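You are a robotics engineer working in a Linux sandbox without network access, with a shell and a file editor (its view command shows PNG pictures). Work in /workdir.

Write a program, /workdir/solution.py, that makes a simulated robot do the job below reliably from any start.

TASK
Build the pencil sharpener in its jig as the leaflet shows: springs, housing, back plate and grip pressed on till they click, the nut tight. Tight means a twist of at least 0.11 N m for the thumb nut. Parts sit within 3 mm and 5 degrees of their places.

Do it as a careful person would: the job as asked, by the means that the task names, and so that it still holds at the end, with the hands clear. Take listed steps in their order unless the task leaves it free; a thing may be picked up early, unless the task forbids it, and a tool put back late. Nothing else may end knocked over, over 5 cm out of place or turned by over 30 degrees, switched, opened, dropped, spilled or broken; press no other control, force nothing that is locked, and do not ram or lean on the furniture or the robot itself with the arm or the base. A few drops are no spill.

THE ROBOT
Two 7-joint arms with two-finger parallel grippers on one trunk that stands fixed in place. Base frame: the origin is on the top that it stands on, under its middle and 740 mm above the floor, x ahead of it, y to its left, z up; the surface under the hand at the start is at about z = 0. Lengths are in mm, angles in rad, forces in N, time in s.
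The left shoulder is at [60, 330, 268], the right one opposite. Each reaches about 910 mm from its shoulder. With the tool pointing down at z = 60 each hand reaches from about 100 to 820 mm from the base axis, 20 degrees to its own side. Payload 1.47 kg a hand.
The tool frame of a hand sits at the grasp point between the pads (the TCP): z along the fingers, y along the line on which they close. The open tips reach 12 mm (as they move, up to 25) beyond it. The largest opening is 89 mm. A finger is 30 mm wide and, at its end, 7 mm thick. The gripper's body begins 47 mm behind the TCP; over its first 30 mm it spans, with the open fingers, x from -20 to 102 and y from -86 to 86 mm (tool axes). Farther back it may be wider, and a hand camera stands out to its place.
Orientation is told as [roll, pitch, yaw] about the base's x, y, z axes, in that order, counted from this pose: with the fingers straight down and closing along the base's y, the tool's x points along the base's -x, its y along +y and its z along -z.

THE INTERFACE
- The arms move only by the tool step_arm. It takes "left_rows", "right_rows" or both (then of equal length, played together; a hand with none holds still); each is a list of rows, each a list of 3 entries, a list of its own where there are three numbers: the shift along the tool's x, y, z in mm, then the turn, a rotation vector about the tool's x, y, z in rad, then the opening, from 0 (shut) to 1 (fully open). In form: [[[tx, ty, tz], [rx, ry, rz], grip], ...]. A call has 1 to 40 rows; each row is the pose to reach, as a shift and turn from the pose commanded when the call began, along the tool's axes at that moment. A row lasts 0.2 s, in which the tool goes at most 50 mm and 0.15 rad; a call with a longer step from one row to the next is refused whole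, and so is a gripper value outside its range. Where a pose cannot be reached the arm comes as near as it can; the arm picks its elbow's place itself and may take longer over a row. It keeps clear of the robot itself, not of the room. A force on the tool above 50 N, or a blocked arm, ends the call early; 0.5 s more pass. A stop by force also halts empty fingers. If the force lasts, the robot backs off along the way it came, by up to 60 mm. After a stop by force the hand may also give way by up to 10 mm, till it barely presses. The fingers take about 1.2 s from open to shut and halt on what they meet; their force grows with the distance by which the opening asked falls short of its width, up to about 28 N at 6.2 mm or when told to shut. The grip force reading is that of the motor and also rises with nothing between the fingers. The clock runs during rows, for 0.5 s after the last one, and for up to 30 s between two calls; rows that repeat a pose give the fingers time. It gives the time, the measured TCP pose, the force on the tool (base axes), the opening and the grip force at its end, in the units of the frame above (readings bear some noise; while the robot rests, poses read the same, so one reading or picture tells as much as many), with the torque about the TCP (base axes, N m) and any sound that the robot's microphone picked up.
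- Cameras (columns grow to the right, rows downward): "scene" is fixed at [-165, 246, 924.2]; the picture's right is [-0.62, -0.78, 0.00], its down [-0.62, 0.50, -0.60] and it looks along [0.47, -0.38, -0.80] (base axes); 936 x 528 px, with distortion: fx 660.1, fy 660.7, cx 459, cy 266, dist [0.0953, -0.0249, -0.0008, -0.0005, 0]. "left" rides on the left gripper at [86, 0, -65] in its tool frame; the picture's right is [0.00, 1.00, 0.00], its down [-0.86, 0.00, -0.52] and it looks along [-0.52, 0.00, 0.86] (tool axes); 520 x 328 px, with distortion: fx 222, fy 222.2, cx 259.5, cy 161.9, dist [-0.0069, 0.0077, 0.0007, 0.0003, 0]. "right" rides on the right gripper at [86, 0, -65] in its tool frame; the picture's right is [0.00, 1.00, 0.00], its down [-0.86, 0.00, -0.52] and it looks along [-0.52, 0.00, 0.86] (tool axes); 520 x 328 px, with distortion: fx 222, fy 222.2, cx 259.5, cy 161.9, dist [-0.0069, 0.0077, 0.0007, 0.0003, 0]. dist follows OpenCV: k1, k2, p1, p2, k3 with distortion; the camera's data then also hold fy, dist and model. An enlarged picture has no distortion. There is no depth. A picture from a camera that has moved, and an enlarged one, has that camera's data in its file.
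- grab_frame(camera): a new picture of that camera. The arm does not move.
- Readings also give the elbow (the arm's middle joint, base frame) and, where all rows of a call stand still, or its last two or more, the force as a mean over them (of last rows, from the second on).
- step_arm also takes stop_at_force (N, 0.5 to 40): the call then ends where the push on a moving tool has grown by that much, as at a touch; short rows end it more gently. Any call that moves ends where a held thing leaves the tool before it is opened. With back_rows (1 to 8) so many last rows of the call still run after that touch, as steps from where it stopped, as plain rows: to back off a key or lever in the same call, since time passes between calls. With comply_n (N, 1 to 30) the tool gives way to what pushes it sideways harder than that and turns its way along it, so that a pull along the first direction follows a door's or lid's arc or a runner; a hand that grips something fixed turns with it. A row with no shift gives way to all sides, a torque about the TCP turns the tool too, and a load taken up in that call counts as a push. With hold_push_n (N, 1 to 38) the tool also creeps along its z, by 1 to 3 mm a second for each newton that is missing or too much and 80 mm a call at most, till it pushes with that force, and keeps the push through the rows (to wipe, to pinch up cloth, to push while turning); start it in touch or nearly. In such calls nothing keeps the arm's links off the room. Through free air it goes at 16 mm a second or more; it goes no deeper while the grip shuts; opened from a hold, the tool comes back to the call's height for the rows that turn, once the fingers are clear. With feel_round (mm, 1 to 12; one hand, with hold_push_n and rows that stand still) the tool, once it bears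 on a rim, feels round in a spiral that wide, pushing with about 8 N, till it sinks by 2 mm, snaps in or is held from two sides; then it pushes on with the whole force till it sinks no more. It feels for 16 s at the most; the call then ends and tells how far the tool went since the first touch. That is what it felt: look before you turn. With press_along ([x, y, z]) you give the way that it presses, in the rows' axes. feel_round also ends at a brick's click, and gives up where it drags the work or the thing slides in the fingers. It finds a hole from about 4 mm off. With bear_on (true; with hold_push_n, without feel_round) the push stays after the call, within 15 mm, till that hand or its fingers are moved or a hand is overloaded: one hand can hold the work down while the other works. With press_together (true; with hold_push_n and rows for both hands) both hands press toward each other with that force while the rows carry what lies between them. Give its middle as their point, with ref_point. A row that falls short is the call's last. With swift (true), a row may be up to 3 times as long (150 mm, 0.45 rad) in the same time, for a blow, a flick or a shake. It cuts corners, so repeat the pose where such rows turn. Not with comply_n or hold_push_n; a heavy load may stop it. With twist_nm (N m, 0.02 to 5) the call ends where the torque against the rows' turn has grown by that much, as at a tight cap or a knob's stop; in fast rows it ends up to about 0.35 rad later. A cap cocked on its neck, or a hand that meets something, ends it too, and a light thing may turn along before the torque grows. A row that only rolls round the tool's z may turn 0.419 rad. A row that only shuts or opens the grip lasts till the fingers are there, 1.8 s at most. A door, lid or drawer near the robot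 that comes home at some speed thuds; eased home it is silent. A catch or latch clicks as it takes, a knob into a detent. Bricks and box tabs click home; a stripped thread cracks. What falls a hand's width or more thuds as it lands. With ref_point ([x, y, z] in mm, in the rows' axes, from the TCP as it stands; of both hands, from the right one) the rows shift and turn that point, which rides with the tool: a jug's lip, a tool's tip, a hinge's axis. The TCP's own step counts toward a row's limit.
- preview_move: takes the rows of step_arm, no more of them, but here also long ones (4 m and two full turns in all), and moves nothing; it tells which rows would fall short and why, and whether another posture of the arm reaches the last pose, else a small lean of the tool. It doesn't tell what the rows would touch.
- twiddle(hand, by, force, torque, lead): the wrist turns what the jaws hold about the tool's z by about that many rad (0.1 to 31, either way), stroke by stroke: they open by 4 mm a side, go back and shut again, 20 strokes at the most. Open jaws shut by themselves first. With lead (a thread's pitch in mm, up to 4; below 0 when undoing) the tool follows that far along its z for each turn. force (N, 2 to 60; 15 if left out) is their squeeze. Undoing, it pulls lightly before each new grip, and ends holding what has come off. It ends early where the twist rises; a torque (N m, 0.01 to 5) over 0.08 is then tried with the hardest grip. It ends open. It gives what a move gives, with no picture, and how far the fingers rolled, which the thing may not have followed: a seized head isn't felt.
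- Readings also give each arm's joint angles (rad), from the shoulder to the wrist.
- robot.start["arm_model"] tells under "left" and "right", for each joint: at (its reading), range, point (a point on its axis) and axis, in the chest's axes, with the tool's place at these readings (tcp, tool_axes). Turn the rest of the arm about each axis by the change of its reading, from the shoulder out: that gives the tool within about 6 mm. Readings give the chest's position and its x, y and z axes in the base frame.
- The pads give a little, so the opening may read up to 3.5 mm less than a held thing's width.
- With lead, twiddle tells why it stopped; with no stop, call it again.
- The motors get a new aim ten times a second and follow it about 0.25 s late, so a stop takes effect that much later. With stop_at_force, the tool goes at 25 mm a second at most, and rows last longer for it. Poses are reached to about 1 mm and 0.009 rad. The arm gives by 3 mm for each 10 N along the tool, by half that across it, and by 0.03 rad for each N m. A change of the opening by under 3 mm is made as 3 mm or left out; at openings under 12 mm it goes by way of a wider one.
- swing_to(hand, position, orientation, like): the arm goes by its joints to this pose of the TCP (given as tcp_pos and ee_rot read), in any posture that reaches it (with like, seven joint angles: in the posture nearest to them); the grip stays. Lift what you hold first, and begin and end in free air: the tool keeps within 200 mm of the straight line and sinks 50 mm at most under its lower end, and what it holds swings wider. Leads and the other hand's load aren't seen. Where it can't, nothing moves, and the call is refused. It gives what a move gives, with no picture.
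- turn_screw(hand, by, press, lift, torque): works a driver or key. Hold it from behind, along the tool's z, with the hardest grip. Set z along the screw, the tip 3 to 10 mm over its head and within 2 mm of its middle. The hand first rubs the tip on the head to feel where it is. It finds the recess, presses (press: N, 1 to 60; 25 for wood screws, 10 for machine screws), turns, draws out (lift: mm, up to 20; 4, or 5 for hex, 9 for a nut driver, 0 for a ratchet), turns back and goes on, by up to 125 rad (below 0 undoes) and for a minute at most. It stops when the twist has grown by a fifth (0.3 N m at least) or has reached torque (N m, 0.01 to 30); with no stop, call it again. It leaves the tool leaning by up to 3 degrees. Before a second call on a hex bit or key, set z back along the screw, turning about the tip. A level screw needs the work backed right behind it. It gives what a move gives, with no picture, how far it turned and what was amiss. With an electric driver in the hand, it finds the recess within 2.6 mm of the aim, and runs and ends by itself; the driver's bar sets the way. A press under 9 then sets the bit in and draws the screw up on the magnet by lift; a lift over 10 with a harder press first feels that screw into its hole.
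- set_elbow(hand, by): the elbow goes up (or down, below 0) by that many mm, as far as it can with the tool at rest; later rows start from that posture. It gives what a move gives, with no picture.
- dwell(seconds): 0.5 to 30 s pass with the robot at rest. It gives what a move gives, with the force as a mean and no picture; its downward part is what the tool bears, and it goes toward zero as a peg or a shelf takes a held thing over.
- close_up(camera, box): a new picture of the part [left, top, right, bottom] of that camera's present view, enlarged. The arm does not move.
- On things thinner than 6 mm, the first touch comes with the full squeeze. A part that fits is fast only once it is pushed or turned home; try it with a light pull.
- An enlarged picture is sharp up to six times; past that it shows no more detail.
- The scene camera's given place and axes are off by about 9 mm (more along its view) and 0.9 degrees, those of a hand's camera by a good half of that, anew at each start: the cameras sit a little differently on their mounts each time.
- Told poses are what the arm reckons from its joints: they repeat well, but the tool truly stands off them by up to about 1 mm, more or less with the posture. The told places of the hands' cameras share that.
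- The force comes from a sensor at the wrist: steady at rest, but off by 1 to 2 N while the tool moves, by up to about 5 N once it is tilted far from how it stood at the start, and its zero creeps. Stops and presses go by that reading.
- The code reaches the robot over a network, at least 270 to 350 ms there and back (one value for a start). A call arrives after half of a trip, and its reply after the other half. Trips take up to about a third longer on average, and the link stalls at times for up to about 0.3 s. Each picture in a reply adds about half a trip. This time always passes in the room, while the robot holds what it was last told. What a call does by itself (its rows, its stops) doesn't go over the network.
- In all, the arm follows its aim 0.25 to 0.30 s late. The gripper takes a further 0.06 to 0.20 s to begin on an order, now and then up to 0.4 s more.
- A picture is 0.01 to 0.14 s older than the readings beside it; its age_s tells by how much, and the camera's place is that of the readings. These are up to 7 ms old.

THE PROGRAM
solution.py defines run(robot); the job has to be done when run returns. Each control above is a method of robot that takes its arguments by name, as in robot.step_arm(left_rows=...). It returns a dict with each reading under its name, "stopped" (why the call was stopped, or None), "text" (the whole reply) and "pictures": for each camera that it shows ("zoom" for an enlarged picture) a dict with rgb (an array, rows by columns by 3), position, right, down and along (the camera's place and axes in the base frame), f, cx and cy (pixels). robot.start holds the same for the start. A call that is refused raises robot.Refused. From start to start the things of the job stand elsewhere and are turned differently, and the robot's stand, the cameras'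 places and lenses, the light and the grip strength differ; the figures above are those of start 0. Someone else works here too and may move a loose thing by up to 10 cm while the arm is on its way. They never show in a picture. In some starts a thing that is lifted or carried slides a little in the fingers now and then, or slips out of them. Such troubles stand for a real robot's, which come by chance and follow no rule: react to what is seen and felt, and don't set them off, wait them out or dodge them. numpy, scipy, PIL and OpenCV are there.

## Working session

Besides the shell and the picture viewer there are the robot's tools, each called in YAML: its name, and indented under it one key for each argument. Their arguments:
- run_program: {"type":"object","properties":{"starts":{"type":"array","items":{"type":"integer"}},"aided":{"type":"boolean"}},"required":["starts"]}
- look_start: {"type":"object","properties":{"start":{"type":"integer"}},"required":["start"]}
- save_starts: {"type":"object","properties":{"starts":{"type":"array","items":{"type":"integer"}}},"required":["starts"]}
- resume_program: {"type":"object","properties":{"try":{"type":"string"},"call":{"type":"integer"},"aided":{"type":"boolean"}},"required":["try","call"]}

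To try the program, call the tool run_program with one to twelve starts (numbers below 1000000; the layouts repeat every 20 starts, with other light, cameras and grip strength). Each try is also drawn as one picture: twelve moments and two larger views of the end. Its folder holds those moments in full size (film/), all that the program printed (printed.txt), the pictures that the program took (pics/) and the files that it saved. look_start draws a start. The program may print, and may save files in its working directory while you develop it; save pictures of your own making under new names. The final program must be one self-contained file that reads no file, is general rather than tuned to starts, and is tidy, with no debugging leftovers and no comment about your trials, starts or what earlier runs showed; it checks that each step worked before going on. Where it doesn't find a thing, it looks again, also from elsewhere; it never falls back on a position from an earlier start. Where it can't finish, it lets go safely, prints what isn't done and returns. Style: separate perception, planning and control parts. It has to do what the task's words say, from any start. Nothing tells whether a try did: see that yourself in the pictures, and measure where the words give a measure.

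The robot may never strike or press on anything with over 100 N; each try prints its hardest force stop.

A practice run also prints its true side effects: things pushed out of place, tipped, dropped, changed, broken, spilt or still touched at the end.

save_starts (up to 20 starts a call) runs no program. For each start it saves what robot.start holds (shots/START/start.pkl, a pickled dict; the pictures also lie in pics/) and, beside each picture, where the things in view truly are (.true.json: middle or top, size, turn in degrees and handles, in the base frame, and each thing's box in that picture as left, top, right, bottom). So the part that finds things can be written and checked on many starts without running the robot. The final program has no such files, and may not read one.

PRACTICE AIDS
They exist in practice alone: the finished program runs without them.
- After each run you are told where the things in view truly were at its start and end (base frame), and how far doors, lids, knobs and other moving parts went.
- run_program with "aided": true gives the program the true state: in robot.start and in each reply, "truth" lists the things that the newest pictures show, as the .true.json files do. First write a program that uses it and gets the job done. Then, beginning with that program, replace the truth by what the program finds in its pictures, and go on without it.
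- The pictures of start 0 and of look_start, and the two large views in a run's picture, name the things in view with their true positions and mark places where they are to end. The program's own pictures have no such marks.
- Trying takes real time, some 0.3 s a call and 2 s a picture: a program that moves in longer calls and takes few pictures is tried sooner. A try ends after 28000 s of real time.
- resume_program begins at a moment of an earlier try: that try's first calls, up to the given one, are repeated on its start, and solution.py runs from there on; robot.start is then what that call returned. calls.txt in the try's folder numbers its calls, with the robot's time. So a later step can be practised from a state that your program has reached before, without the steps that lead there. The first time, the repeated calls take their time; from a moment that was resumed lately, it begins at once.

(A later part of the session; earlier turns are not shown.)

```bash
cd /workdir && cat src/00_head.py src/10_shape.py src/15_parts.py
```

```text
"""Builds the pencil sharpener in its jig, step by step as the leaflet shows.

Sections: geometry, part models, perception, planning, control, the job.
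Lengths are in mm, angles in rad, forces in N.  Poses are 4x4 matrices.
A hand's frame has its origin at the TCP, z towards the wrist and x away from the camera.
The jig's frame has its origin under the spindle, on the table, and x towards the chuck's tabs.
"""
from contextlib import suppress
from copy import copy
from dataclasses import dataclass, field, replace
from functools import cached_property, partial
from itertools import islice, product

import cv2
import numpy as np
from scipy.spatial import ConvexHull, Delaunay, cKDTree
from scipy.spatial.transform import Rotation

# =============================================================================
# Geometry
# =============================================================================

def rigid(rotation=np.eye(3), position=(0, 0, 0)):
    pose = np.eye(4)
    pose[:3, :3], pose[:3, 3] = rotation, position
    return pose


def flat(x=0.0, y=0.0, z=0.0, yaw=0.0):
    """Pose of an upright thing."""
    c, s = np.cos(yaw), np.sin(yaw)
    return rigid([[c, -s, 0], [s, c, 0], [0, 0, 1]], (x, y, z))


def leaning(lean):
    """A turn about y that tips z towards -x."""
    return from_vector([0, 0, 0, 0, -lean, 0])


def inverse(pose):
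    return rigid(pose[:3, :3].T, -pose[:3, :3].T @ pose[:3, 3])


def apply(pose, points):
    return np.asarray(points, float) @ pose[:3, :3].T + pose[:3, 3]


def apply_all(poses, points):
    """One point, or one for each, moved by each of many poses."""
    return (poses[:, :3, :3] @ np.asarray(points)[..., None])[..., 0] + poses[:, :3, 3]


def from_vector(vector):
    """Pose from a shift and a rotation vector, or many poses from as many rows."""
    vector = np.array(vector, float)
    pose = np.zeros((*vector.shape[:-1], 4, 4))
    pose[..., :3, :3], pose[..., :3, 3], pose[..., 3, 3] = Rotation.from_rotvec(vector[..., 3:]).as_matrix(), vector[..., :3], 1
    return pose


def to_vector(pose):
    return np.r_[pose[:3, 3], Rotation.from_matrix(pose[:3, :3]).as_rotvec()]


def shifted(pose, dx=0.0, dy=0.0, dz=0.0):
    return flat(dx, dy, dz) @ pose


def yaw_of(pose):
    return float(np.arctan2(-pose[0, 1], pose[1, 1]))


def upright(pose):
    return flat(*pose[:3, 3], yaw_of(pose))


def between(a, b, share):
    return a @ from_vector(share * to_vector(inverse(a) @ b))


def steps_along(poses, shift, turn):
    """The poses after the first, with others put between them so that no step is longer than this shift and turn."""
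    path = []
    for start, goal in zip(poses, poses[1:]):
        step = to_vector(inverse(start) @ goal)
        n = int(max(1, np.ceil(np.linalg.norm(step[:3]) / shift), np.ceil(np.linalg.norm(step[3:]) / turn)))
        path += [between(start, goal, (i + 1) / n) for i in range(n)]
    return path


def distance(a, b):
    return float(np.linalg.norm(a[:3, 3] - b[:3, 3]))


def distance_across(a, b):
    return float(np.linalg.norm(a[:2, 3] - b[:2, 3]))


def grid(low, high, step):
    x, y = np.meshgrid(np.arange(low[0] + step / 2, high[0], step), np.arange(low[1] + step / 2, high[1], step))
    return np.c_[x.ravel(), y.ravel()]


def at_height(xy, z):
    return np.c_[xy, np.full(len(xy), z)]


def tilt_of(pose):
    return float(np.arccos(np.clip(pose[2, 2], -1, 1)))


def lean_of(pose):
    return float(np.arctan2(-pose[0, 2], pose[2, 2]))


def wrap(angle, period=2 * np.pi):
    return (angle + period / 2) % period - period / 2


def unit(vectors):
    return vectors / np.maximum(np.linalg.norm(vectors, axis=-1, keepdims=True), 1e-9)


def cross2(a, b):
    return a[..., 0] * b[..., 1] - a[..., 1] * b[..., 0]


# =============================================================================
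# Part models
# =============================================================================

TABLE_HEIGHT = 0.4
ROUND = 24


@dataclass
class Prism:
    """An upright solid between two heights; its first loop is the outline, the others are holes."""
    loops: list
    low: float
    high: float
    colour: str = ""
    clear: bool = False

    def __post_init__(self):
        self.starts = np.vstack(self.loops)
        self.runs = np.vstack([np.roll(loop, -1, 0) - loop for loop in self.loops])
        self.corner_min, self.corner_max = self.starts.min(0), self.starts.max(0)

    def covers(self, xy):
        rise = xy[:, None, 1] - self.starts[:, 1]
        spans = (rise >= 0) != (rise - self.runs[:, 1] >= 0)
        left = cross2(self.runs, xy[:, None] - self.starts) * self.runs[:, 1] > 0
        return (spans & left).sum(1) % 2 == 1

    @cached_property
    def corners(self):
        return np.r_[at_height(self.loops[0], self.low), at_height(self.loops[0], self.high)]

    def face(self, step):
        """Points inside the top face."""
        xy = grid(self.corner_min, self.corner_max, step)
        return at_height(xy[self.covers(xy)], self.high)

    def border(self, step):
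        """Points round the top face."""
        counts = np.ceil(np.linalg.norm(self.runs, axis=1) / step).astype(int)
        xy = [start + np.outer(np.arange(n) / max(n, 1), run) for start, run, n in zip(self.starts, self.runs, counts)]
        return at_height(np.vstack(xy), self.high)

    def blocks(self, points, eye):
        """Which of the sight lines from the points to the eye pass through this solid."""
        rays = eye - points
        slope = np.where(np.abs(rays[:, 2]) < 1e-6, 1e-6, rays[:, 2])
        t = np.sort(np.c_[self.low - points[:, 2], self.high - points[:, 2]] / slope[:, None], axis=1).clip(0, 1)
        a, b = points[:, :2] + t[:, :1] * rays[:, :2], points[:, :2] + t[:, 1:] * rays[:, :2]
        near = np.flatnonzero((t[:, 1] > t[:, 0]) & (np.maximum(a, b) > self.corner_min).all(1)
                              & (np.minimum(a, b) < self.corner_max).all(1))
        hit = np.zeros(len(points), bool)
        if len(near):
            a, step = a[near], (b - a)[near, None]
            gap = self.starts - a[:, None]
            det = cross2(step, self.runs) + 1e-12
            s, u = cross2(gap, self.runs) / det, cross2(gap, step) / det
            hit[near] = ((s > 0) & (s < 1) & (u >= 0) & (u < 1)).any(1) | self.covers(a)
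        return hit


class Shape:
    """A rigid thing: solids that hide and collide, and points on the edges that a camera can see.

    An edge point has a tangent and an outward direction.  With a radius it lies inside a rounded
    edge or on a cylinder's axis, and what is seen is the silhouette at that distance from it.
    """

    def __init__(self, spacing=1.0):
        self.spacing = spacing
        self.prisms = []
        self.rows = []
        self._edges = None

    @property
    def edges(self):
        if self._edges is None:
            table = np.vstack(self.rows)
            self._edges = table[:, :3], table[:, 3:6], table[:, 6:9], table[:, 9], table[:, 10]
        return self._edges

    @cached_property
    def tops(self):
        """Points on what a hand meets from above."""
        return np.vstack([points for p in self.prisms for points in (p.border(4 * self.spacing), p.face(8 * self.spacing))])

    @cached_property
    def corners(self):
        """Points that span the shape, and its origin, which is where it stands."""
        return np.vstack([prism.corners for prism in self.prisms] + [(0, 0, 0)])

    @cached_property
    def radius(self):
        return float(np.linalg.norm(self.corners[:, :2], axis=1).max())

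    @cached_property
    def height(self):
        return float(self.corners[:, 2].max())

    @cached_property
    def middle(self):
        return (self.corners.min(0) + self.corners.max(0)) / 2

    def heights(self, pose):
        return apply(pose, self.corners)[:, 2]

    def on_table(self, pose):
        """The pose in which it comes to rest when it is let go just over the table."""
        pose = upright(pose) if tilt_of(pose) < 0.3 else pose
        return shifted(pose, dz=TABLE_HEIGHT - self.heights(pose).min())

    @cached_property
    def rests(self):
        """The poses in which it lies still on the table without standing tall; the first one is upright."""
        columns = np.vstack([at_height(p.face(self.spacing)[:, :2], (p.low + p.high) / 2) for p in self.prisms])
        centre = np.average(columns, 0, np.concatenate([[p.high - p.low] * len(p.face(self.spacing)) for p in self.prisms]))
        planes = np.unique(ConvexHull(self.corners).equations.round(4), axis=0)
        ups, heights = -planes[:, :3], -planes @ (*centre, 1)
        steady = ((heights * ups.T).T @ ups.T - heights).max(1) < 0.05
        ups = [(0, 0, 1), *ups[steady & (ups[:, 2] < 0.8) & (heights < centre[2] + 20)]]
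        return np.array([self.on_table(leaning(np.arccos(z)) @ flat(yaw=-np.arctan2(y, x))) for x, y, z in ups])

    @cached_property
    def bounds(self):
        (x0, y0, low), (x1, y1, high) = self.corners.min(0), self.corners.max(0)
        return Prism([rectangle(x0, x1, y0, y1)], low, high)

    def count(self, length, least=2):
        return max(least, int(round(length / self.spacing)))

    def add(self, points, tangents, outward, radius=0.0, weight=1.0):
        n = len(points)
        self.rows.append(np.c_[points, np.broadcast_to(tangents, (n, 3)), np.broadcast_to(outward, (n, 3)),
                               np.full(n, radius), np.full(n, weight)])
        self._edges = None

    def line(self, a, b, outward, radius=0.0, weight=1.0):
        a, b = np.array(a, float), np.array(b, float)
        n = self.count(np.linalg.norm(b - a))
        self.add(a + np.outer((np.arange(n) + 0.5) / n, b - a), unit(b - a), outward, radius, weight)

    def arc(self, x, y, z, r, start=0.0, sweep=2 * np.pi, side=1, radius=0.0, weight=1.0):
        n = self.count(r * sweep, int(sweep * 4))
        angle = start + sweep * (np.arange(n) + 0.5) / n
        c, s, zero = np.cos(angle), np.sin(angle), np.zeros(n)
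        self.add(np.c_[x + r * c, y + r * s, zero + z], np.c_[-s, c, zero], np.c_[side * c, side * s, zero + 0.5],
                 radius, weight)

    def flanks(self, x, y, r, low, high, weight=1.0):
        """The two silhouettes of an upright cylinder."""
        for a, b in ((low, high), (high, low)):
            self.line((x, y, a), (x, y, b), (0, 0, 0), r, weight)

    def rim(self, x0, x1, y0, y1, z, corners=(0, 0), side=1, radius=0.0, weight=1.0):
        """A level rectangle; corners are the radii at its low-x and high-x ends."""
        back, front = corners
        self.line((x0 + back, y0, z), (x1 - front, y0, z), (0, -side, 0.5), radius, weight)
        self.line((x0 + back, y1, z), (x1 - front, y1, z), (0, side, 0.5), radius, weight)
        self.line((x0, y0 + back, z), (x0, y1 - back, z), (-side, 0, 0.5), radius, weight)
        self.line((x1, y0 + front, z), (x1, y1 - front, z), (side, 0, 0.5), radius, weight)
        for x, y, r, start in corner_arcs(x0, x1, y0, y1, corners):
            if r > 1:
                self.arc(x, y, z, r, start, np.pi / 2, side, radius, weight)

    def uprights(self, x0, x1, y0, y1, low, high, corners=(0, 0), weight=1.0):
        for x, y, r, start in corner_arcs(x0, x1, y0, y1, corners):
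            middle = start + np.pi / 4
            self.line((x, y, low), (x, y, high), (np.cos(middle), np.sin(middle), 0), r, weight)

    def solid(self, outline, low, high, colour, holes=(), clear=False):
        self.prisms.append(Prism([outline, *holes], low, high, colour, clear))

    def box(self, x0, x1, y0, y1, low, high, colour, corners=(0, 0), holes=(), bevel=0.0, weight=1.0, foot=0.5):
        """A block; its top edges may be rounded by the bevel, and its foot line counts less."""
        y0, y1 = sorted((y0, y1))
        self.solid(rectangle(x0, x1, y0, y1, corners), low, high - 0.6 * bevel, colour, holes)
        inner = tuple(max(0.0, r - bevel) for r in corners)
        self.rim(x0 + bevel, x1 - bevel, y0 + bevel, y1 - bevel, high - bevel, inner, 1, bevel, weight)
        if foot:
            self.rim(x0, x1, y0, y1, low + 0.5 * bevel, corners, weight=weight * foot)
        self.uprights(x0, x1, y0, y1, low + bevel, high - bevel, corners, weight)

    def guide(self, x0, x1, y0, y1, low, high, colour, inset, taper):
        """A block whose top is chamfered."""
        y0, y1 = sorted((y0, y1))
        self.box(x0, x1, y0, y1, low, high - taper, colour)
        self.solid(rectangle(x0 + inset, x1 - inset, y0 + inset, y1 - inset), high - taper, high, colour)
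        self.rim(x0 + inset, x1 - inset, y0 + inset, y1 - inset, high, weight=0.5)

    def cylinder(self, x, y, r, low, high, colour, bore=0.0, bevel=0.0, weight=1.0, foot=0.5):
        self.solid(circle(x, y, r), low, high - 0.6 * bevel, colour, [circle(x, y, bore)] if bore else ())
        self.flanks(x, y, r, low + bevel, high - bevel, weight)
        self.arc(x, y, high - bevel, r - bevel, radius=bevel, weight=weight)
        if foot:
            self.arc(x, y, low + bevel, r, weight=weight * foot)
        if bore:
            self.arc(x, y, high - bevel, bore, side=-1, weight=weight)

    def pin(self, x, y, r, low, high, colour, tip, taper=2.0, weight=1.0):
        """A rod whose end tapers to the tip radius."""
        self.solid(circle(x, y, r), low, high - taper, colour)
        self.solid(circle(x, y, tip), high - taper, high, colour)
        self.flanks(x, y, r, low + 1, high - taper, weight)
        self.arc(x, y, high, tip, weight=weight)

    def teeth(self, count, root, tip, z, phase=0.0, weight=1.0):
        """The outline of a gear's teeth, inner ones if the tip radius is the smaller."""
        side = np.sign(tip - root)
        for middle in phase + np.arange(count) * 2 * np.pi / count:
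            angles = middle + np.array([-0.7, -0.3, -0.13, 0.13, 0.3]) * 2 * np.pi / count
            corners = np.c_[np.cos(angles), np.sin(angles)] * np.c_[[root, root, tip, tip, root]]
            for a, b in zip(corners, corners[1:]):
                self.line((*a, z), (*b, z), (*(side * unit(b - a)[::-1] * [1, -1]), 0.5), weight=weight)


def joined(bodies):
    """One shape made of several upright ones, given as (shape, pose)."""
    whole = Shape()
    for shape, pose in bodies:
        pose = upright(pose)
        turn, (x, y, z) = pose[:3, :3].T, pose[:3, 3]
        points, tangents, outward, radius, weight = shape.edges
        whole.rows.append(np.c_[apply(pose, points), tangents @ turn, outward @ turn, radius, weight])
        whole.prisms += [Prism([loop @ turn[:2, :2] + (x, y) for loop in p.loops], p.low + z, p.high + z, p.colour, p.clear)
                         for p in shape.prisms]
    return whole


def corner_arcs(x0, x1, y0, y1, corners):
    back, front = corners
    return [(x1 - front, y1 - front, front, 0.0), (x0 + back, y1 - back, back, np.pi / 2),
            (x0 + back, y0 + back, back, np.pi), (x1 - front, y0 + front, front, 1.5 * np.pi)]


def rectangle(x0, x1, y0, y1, corners=(0, 0)):
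    return np.array([(x + r * np.cos(start + a), y + r * np.sin(start + a))
                     for x, y, r, start in corner_arcs(x0, x1, y0, y1, corners)
                     for a in np.linspace(0, np.pi / 2, 7 if r > 0 else 1)])


def circle(x, y, r):
    angle = np.linspace(0, 2 * np.pi, 16 if r < 6 else 32, endpoint=False)
    return np.c_[x + r * np.cos(angle), y + r * np.sin(angle)]


BODY = (-82, 30, -29, 29)
BODY_CORNERS = (4.4, 13.5)
RODS = [(16.5, 16.5), (-16.5, -16.5)]
POSTS = [(-16.5, 16.5), (16.5, -16.5)]
ROLLER_ORBIT, CRANK_LENGTH = 10.5, 46.0


def jig_shape():
    shape = Shape(1.2)
    shape.box(-96, 54, -45, 45, 0, 10, "dark", corners=(4, 4), bevel=0.9)
    shape.box(-85.5, -29.5, -34, 34, 10, 22.5, "grey")
    shape.guide(-29.5, -23.5, -20, 20, 10, 15.5, "grey", 1.0, 1.5)
    for side in (1, -1):
        shape.box(-38, -14, side * 45, side * 67, 0, 3, "dark")
        shape.guide(6, 22, side * 23.5, side * 35.5, 10, 22.5, "grey", 1.0, 1.5)
        shape.guide(23.5, 29.5, side * 16, side * 22, 10, 15.5, "grey", 1.0, 1.5)
        for x0, x1, y0, y1 in ((-78, -66, 29.5, 35.5), (6, 18, 29.5, 35.5), (-88.5, -82.5, 12, 24), (30.5, 34.5, 16, 22)):
            shape.guide(x0, x1, side * y0, side * y1, 10, 28, "brass", 1.0, 2.0)
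    return shape


def block_shape():
    shape = Shape(1.5)
    shape.box(-100, 100, -25, 25, 0, 12, "wood", corners=(4.4, 4.4), bevel=0.5)
    return shape


def chuck_shape():
    shape = Shape(1.0)
    shape.box(-23, 23, -23, 23, 0, 12, "brass", corners=(7.5, 7.5), bevel=0.7, holes=[circle(0, 0, 5.5)])
    shape.arc(0, 0, 11.5, 5.5, side=-1)
    for side, (x, y) in zip((1, -1), RODS):
        shape.pin(x, y, 2.5, 12, 46, "steel", 1.5)
        shape.box(23, 40, side * 5, side * 13, 0, 10, "cream", bevel=1, weight=0.5)
    return shape


def front_plate_shape():
    shape = Shape(1.0)
    window, bores = (-75.5, -32.5, -23.5, 23.5), [(0, 0, 4.55)] + [(x, y, 3.1) for x, y in RODS]
    shape.box(*BODY, 0, 8, "teal", BODY_CORNERS, [rectangle(*window)] + [circle(*bore) for bore in bores], bevel=0.5)
    for z in (0, 8):
        shape.rim(*window, z, side=-1)
        for x, y, r in bores:
            shape.arc(x, y, z, r, side=-1)
    shape.cylinder(0, 0, 11, 8, 12.5, "teal", bore=8.4)
    for x, y in POSTS:
        shape.cylinder(x, y, 4, 8, 48, "teal")
        shape.pin(x, y, 2, 48, 58, "teal", 1.2)
    for lip in ((-21, 9, 24, 25.6), (-21, 9, -25.6, -24), (25, 26.6, -9, 9), (-78.6, -77, -9, 9)):
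        shape.box(*lip, 8, 12, "teal", bevel=0.6, weight=0.4)
    return shape


def spring_shape():
    shape = Shape(0.5)
    shape.cylinder(0, 0, 5, 0.6, 20, "steel", weight=0.4, foot=1)
    shape.cylinder(0, 0, 5, 20, 29, "black")
    return shape


def drawer_shape():
    shape = Shape(1.0)
    shape.solid(rectangle(-21, 21, -23, 23), 0, 54, "clear", clear=True)
    for z, inset, weight in ((2, 0, 1.0), (52, 0, 0.7), (54, 1, 0.7)):
        shape.rim(inset - 21, 21 - inset, inset - 23, 23 - inset, z, weight=weight)
    shape.uprights(-21, 21, -23, 23, 2, 52, weight=0.6)
    for side in (1, -1):
        shape.line((21, side * 20, 3), (21, side * 20, 51), (1, 0, 0))
        shape.line((side * 20, -22, 0), (side * 20, 22, 0), (side, 0, 0))
    shape.solid(rectangle(12.1, 16.3, -19.8, 19.8), 54, 54.1, "red")
    shape.rim(12.1, 16.3, -19.8, 19.8, 54.1, weight=2)
    return shape


def sleeve_shape(radius, height, bore, colour):
    shape = Shape(0.5)
    shape.cylinder(0, 0, radius, 0, height, colour, bore=bore, bevel=0.4)
    return shape


def spindle_shape():
    shape = Shape(0.5)
    shape.cylinder(0, 0, 3.5, 2, 10, "steel")
    shape.cylinder(0, 0, 8, 10, 15, "steel")
    shape.box(6.5, 14.8, -4.5, 4.5, 10.5, 14.3, "steel")
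    shape.pin(ROLLER_ORBIT, 0, 2, 14.3, 40, "steel", 1.2)
    shape.cylinder(0, 0, 4, 15, 65, "steel")
    shape.box(-2.8, 2.8, -2.8, 2.8, 65, 71, "steel", weight=2, foot=1)
    shape.pin(0, 0, 2.5, 72, 84, "steel", 1.5, taper=1)
    return shape


def roller_shape():
    shape = Shape(0.5)
    shape.cylinder(0, 0, 6, 0, 22, "steel", weight=0.4)
    shape.solid(circle(0, 0, 5), 22, 28, "brass", [circle(0, 0, 2.3)])
    shape.arc(0, 0, 28, 2.3, side=-1, weight=3)
    return shape


def ring_gear_shape():
    shape = Shape(0.8)
    shape.solid(circle(0, 0, 21), 0, 8, "cream", [circle(0, 0, 15.5)])
    shape.flanks(0, 0, 21, 0, 8)
    for z, weight in ((0, 0.5), (8, 1.0)):
        shape.arc(0, 0, z, 21, weight=weight)
    for x, y in POSTS:
        shape.cylinder(x, y, 4.7, 0, 8, "cream", bore=2.4, weight=2)
    return shape


def housing_shape():
    shape = Shape(1.5)
    inside, corners = (-79, 27, -26, 26), (1.4, 10.5)
    shape.box(*BODY, 0, 52, "red", BODY_CORNERS, [rectangle(*inside, corners)])
    for z in (0, 52):
        shape.rim(*inside, z, corners, side=-1)
    return shape


def back_plate_shape():
    shape = Shape(1.2)
    shape.box(*BODY, 3, 11, "teal", BODY_CORNERS, [circle(0, 0, 4.6)], bevel=0.6)
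    shape.arc(0, 0, 11, 4.6, side=-1, weight=2)
    return shape


def crank_shape():
    shape = Shape(0.6)
    taper = np.arcsin((9 - 6) / CRANK_LENGTH)
    ends = [(0, 9, -np.pi / 2 - taper, np.pi + 2 * taper), (-CRANK_LENGTH, 6, np.pi / 2 + taper, np.pi - 2 * taper)]
    outline = [(x + r * np.cos(a), r * np.sin(a)) for x, r, start, sweep in ends for a in start + np.linspace(0, sweep, 12)]
    shape.solid(np.array(outline), 0, 8, "steel", [rectangle(-3.2, 3.2, -3.2, 3.2)])
    for z in (0, 8):
        for x, r, start, sweep in ends:
            shape.arc(x, 0, z, r, start, sweep)
        shape.line((*outline[11], z), (*outline[12], z), (0, 1, 0.5))
        shape.line((*outline[23], z), (*outline[0], z), (0, -1, 0.5))
    for x, r, _, _ in ends:
        shape.flanks(x, 0, r, 0, 8)
    shape.rim(-3.2, 3.2, -3.2, 3.2, 8, side=-1, weight=2.5)
    shape.pin(-CRANK_LENGTH, 0, 2.5, 8, 24, "steel", 1.5)
    return shape


def grip_shape():
    shape = Shape(0.5)
    shape.cylinder(0, 0, 7.6, 0, 16.7, "cream", foot=1)
    for r, high in ((8.6, 20), (6.5, 25)):
        shape.solid(circle(0, 0, r), 19, high, "cream")
        shape.arc(0, 0, high, r)
    return shape


def nut_shape():
    shape = Shape(0.6)
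    shape.cylinder(0, 0, 12, 4, 13, "brass", weight=0.5)
    shape.arc(0, 0, 13, 2.8, side=-1, weight=3)
    return shape


def leaflet_shape():
    """A white sheet on a board that leans back towards x."""
    shape = Shape(4.0)
    foot, top, half = np.array([-97.5, 0, 5]), np.array([52, 0, 263]), np.array([0, 210, 0])
    for side, end in ((-1, foot), (1, top)):
        shape.line(foot + side * half, top + side * half, (0, side, 0))
        shape.line(end - half, end + half, side * unit(top - foot))
    stairs = np.linspace(foot, top, 21)
    for (x0, _, z0), (x1, _, z1) in zip(stairs, stairs[1:]):
        shape.solid(rectangle(x0, x1 + 4, -210, 210), z0 - 5, z1, "white", clear=True)
    return shape


def arm_base_shape():
    shape = Shape(2.0)
    shape.solid(circle(0, 0, 63), 0, 10, "white")
    for low, high in ((0, 30), (30, 60), (60, 100), (100, 150), (150, 210)):
        shape.solid(circle(0, 0, 47), low, high, "white")
    shape.solid(circle(0, 0, 60), 210, 320, "white")
    return shape


def trunk_shape():
    shape = Shape(2.0)
    for low, high in ((0, 20), (20, 60)):
        shape.solid(circle(0, 0, 50), low, high, "dark")
    shape.solid(rectangle(-50, 75, -25, 25), 85, 118, "dark")
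    shape.solid(circle(-75, 0, 36), 85, 125, "dark")
    for low in range(120, 720, 40):
        shape.solid(circle(-0.3 * (low - 100), 0, 25), low, low + 40, "dark")
    return shape


FULL_OPENING = 88.8
PAD_HALF_WIDTH = 16.0
TOOL_AXES = np.array([-1.0, 1.0, -1.0])


def finger_reach(opening):
    """How far the tips lie beyond the TCP; the fingers swing on links."""
    return float(np.sqrt(55 ** 2 - (opening / 2 - 8.93) ** 2) - 30.04)


def finger_boxes(opening):
    """The fingers as boxes (x0, x1, y0, y1, z0) in the hand's frame."""
    tip, gap = -finger_reach(opening), opening / 2
    finger = [(-16, 16, gap, gap + 7, tip), (-8, 8, gap + 7, gap + 14, tip + 8), (-18, 18, gap, gap + 30, tip + 41),
              (-20, 20, gap, gap + 42, tip + 55), (-9, 9, gap, gap + 52, tip + 61)]
    return finger + [(x0, x1, -y1, -y0, z) for x0, x1, y0, y1, z in finger]


def hand_boxes(opening):
    body = [(-24, 24, -53, 53, 48), (-38, 38, -53, 53, 75), (0, 64, -22, 22, 80), (-48, 48, -48, 48, 130)]
    return finger_boxes(opening) + body + [(-104, 0, -40, 40, 67), (-122, 0, -40, 40, 84)]


def fingers_shape(opening):
    """What the fingers hide from the hand's own camera."""
    shape = Shape()
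    for x0, x1, y0, y1, z in finger_boxes(opening):
        shape.solid(rectangle(x0, x1, y0, y1), z, 80, "black")
    return shape


@dataclass
class Grasp:
    """Where the fingers take a part: a spot on it, the height of the tips, its width there and the hand's heading.

    aside puts the spot that far towards the camera's edge of the pads.  The hand leans about the lower corners of its tips.
    gape is how much wider than the part the fingers are opened.  All this is told in the part's frame, or in one set in it.
    """
    x: float
    y: float
    tip: float
    width: float
    yaw: float
    aside: float = 0.0
    lean: float = 0.0
    gape: float = 12.0
    frame: np.ndarray = field(default_factory=flat)

    @property
    def hand(self):
        """The hand's pose in the part's frame."""
        edge = np.copysign(PAD_HALF_WIDTH, self.lean)
        corner = flat(self.x, self.y, self.tip, self.yaw) @ flat(self.aside - edge) @ leaning(self.lean)
        return self.frame @ corner @ flat(edge, 0, finger_reach(self.width))

    @property
    def opening(self):
        return min(self.width + self.gape, FULL_OPENING)


def grasps(x, y, tip, width, yaw=np.pi, ways=2, aside=0.0):
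    return [Grasp(x, y, tip, width, yaw + i * 2 * np.pi / ways, aside) for i in range(ways)]


@dataclass(eq=False)
class Part:
    """A thing on the table, and for the sharpener's parts how it is taken and fitted.

    turns: in how many ways it looks the same when turned.  seat: its place in the jig's frame.
    halts: the heights above the seat at which it is lined up, each with the part that it has to meet.
    grasps: how it is held to be fitted, best first.  handles: how else it may be held to be moved.
    rest: the height above the seat at which it comes to a stop, or is let go if the fingers have no room lower down.
    peek: how far the hand stands back along its x at a halt, so that the part doesn't hide what it has to meet.
    touch: the force at which its last descent is stopped.
    sure: the score from which on a search counts as having found it.
    """
    name: str
    shape: Shape
    turns: int = 1
    seat: np.ndarray = None
    halts: list = ()
    grasps: list = ()
    handles: list = ()
    rest: float = 0.0
    slides_home: bool = False
    clicks: bool = False
    peek: float = 0.0
    touch: float = 5.0
    sure: float = 0.55

    @property
    def waists(self):
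        """Where it is taken when it has fallen over; a round part near the top of its widest stretch."""
        if self.turns == ROUND:
            top = max(self.shape.prisms, key=lambda prism: (prism.corner_max[0], prism.high)).high
            return grasps(0, 0, top - 5, self.grasps[0].width, ways=12)
        return [replace(grasp, tip=grasp.tip + 10) for grasp in (*self.handles, *self.grasps)]

    def stance(self, held):
        """How it is set down by a hand that holds it so and has no heading: as near to upright as the hand can lean."""
        x, y, z = held[:3, :3] @ self.shape.rests[:, 2, :3].T
        leans = np.arctan2(x, z)
        costs = 10 * ((np.abs(y) > 0.35) | (leans < -1.2) | (leans > 0.7)) - self.shape.rests[:, 2, 2] + (np.abs(y) + np.abs(leans)) / 10
        return self.shape.on_table(leaning(leans[costs.argmin()]) @ held)


CRANK_SAG = 0.16
TRUNK, ARM_BASE = trunk_shape(), arm_base_shape()
JIG = Part("jig", jig_shape(), seat=flat(), sure=0.22)
BLOCK = Part("pegged block", block_shape())
LEAFLET = Part("leaflet", leaflet_shape())
CHUCK = Part("chuck", chuck_shape(), 1, flat(0, 0, 10), [(21, JIG)], grasps(-11.75, 0, 3, 46),
             grasps(*RODS[0], 20, 5, ways=12) + grasps(*RODS[1], 20, 5, ways=12))
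FRONT = Part("front plate", front_plate_shape(), 1, flat(0, 0, 22.5), [(38, JIG)], grasps(-20, 0, 2, 58),
             grasps(*POSTS[0], 28, 8, ways=12) + grasps(*POSTS[1], 28, 8, ways=12))
SPRINGS = [Part(f"spring {i + 1}", spring_shape(), ROUND, flat(x, y, 30.5), [(30, CHUCK)], grasps(0, 0, 20, 10, 0.75 * np.pi),
                rest=2.2, clicks=True) for i, (x, y) in enumerate(RODS)]
BUSH = Part("bush", sleeve_shape(8, 14, 4.05, "brass"), ROUND, flat(0, 0, 30.5), [(48, FRONT), (8, FRONT)],
            grasps(0, 0, 8, 16, 1.25 * np.pi, aside=12.7), grasps(0, 0, 2, 16, ways=1), rest=1.5, slides_home=True, touch=1.5)
DRAWER = Part("drawer", drawer_shape(), 1, flat(-54, 0, 22.5), [(16, FRONT)], grasps(0, 0, 32, 46),
              grasps(0, 0, 32, 42, np.pi / 2), sure=0.42)
SPINDLE = Part("spindle", spindle_shape(), 1, flat(0, 0, 34.5, np.pi), [(14, BUSH)], grasps(0, 0, 46, 8, 0),
               grasps(0, 0, 46, 8, ways=12))
ROLLER = Part("roller", roller_shape(), ROUND, flat(-ROLLER_ORBIT, 0, 49.5), [(29, SPINDLE)], grasps(0, 0, 20, 12),
              rest=13, slides_home=True, peek=3)
RING = Part("ring gear", ring_gear_shape(), 2, flat(0, 0, 70.5), [(14, FRONT)], grasps(0, 0, 2, 42, 0.75 * np.pi),
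            [Grasp(0, 0, 1.5, 42, 0.75 * np.pi + turn) for turn in (0, -0.3, 0.3, -0.55, 0.55)] + [Grasp(0, 0, 1.5, 56, np.pi / 4)])
HOUSING = Part("housing", housing_shape(), 1, flat(0, 0, 30.5), [(56, FRONT), (8, FRONT)], grasps(-26, 0, 36, 58),
               grasps(-80.5, 0, 36, 3, np.pi / 2) + grasps(28.5, 0, 36, 3, np.pi / 2), rest=1.4, clicks=True)
BACK = Part("back plate", back_plate_shape(), 1, flat(0, 0, 79.5), [(41, SPINDLE), (7, HOUSING)], grasps(-22, 0, 4.5, 58),
            rest=0.7, clicks=True)
COLLAR = Part("collar", sleeve_shape(9, 8, 4.85, "black"), ROUND, flat(0, 0, 90.5), [(32, SPINDLE)], grasps(0, 0, 2, 18, ways=4),
              grasps(0, 0, 0.6, 18, ways=1), peek=8)
CRANK = Part("crank", crank_shape(), 1, flat(0, 0, 99.5), [(23, SPINDLE)], grasps(-8, 0, 2, 18),
             grasps(-CRANK_LENGTH, 0, 10, 5, ways=24), peek=8)
NUT = Part("thumb nut", nut_shape(), ROUND, flat(0, 0, 107.5), [(15, SPINDLE)], grasps(0, 0, 5, 24, ways=4),
           grasps(0, 0, 0.8, 24, ways=1), rest=5, peek=12, touch=3)
GRIP = Part("grip", grip_shape(), ROUND, flat(-CRANK_LENGTH, 0, 107.5), [(20, CRANK)], grasps(0, 0, 10, 17, ways=4),
            rest=0.9, clicks=True, peek=6, sure=0.38)
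STEPS = [CHUCK, FRONT, *SPRINGS, BUSH, DRAWER, SPINDLE, ROLLER, RING, HOUSING, BACK, COLLAR, CRANK, NUT, GRIP]
PEGS = {SPINDLE: flat(-70, 0, 2), ROLLER: flat(-15, 0, 12), SPRINGS[0]: flat(30, 0, 12), SPRINGS[1]: flat(75, 0, 12)}
TURNING = [SPINDLE, ROLLER, CRANK, NUT, GRIP]
```

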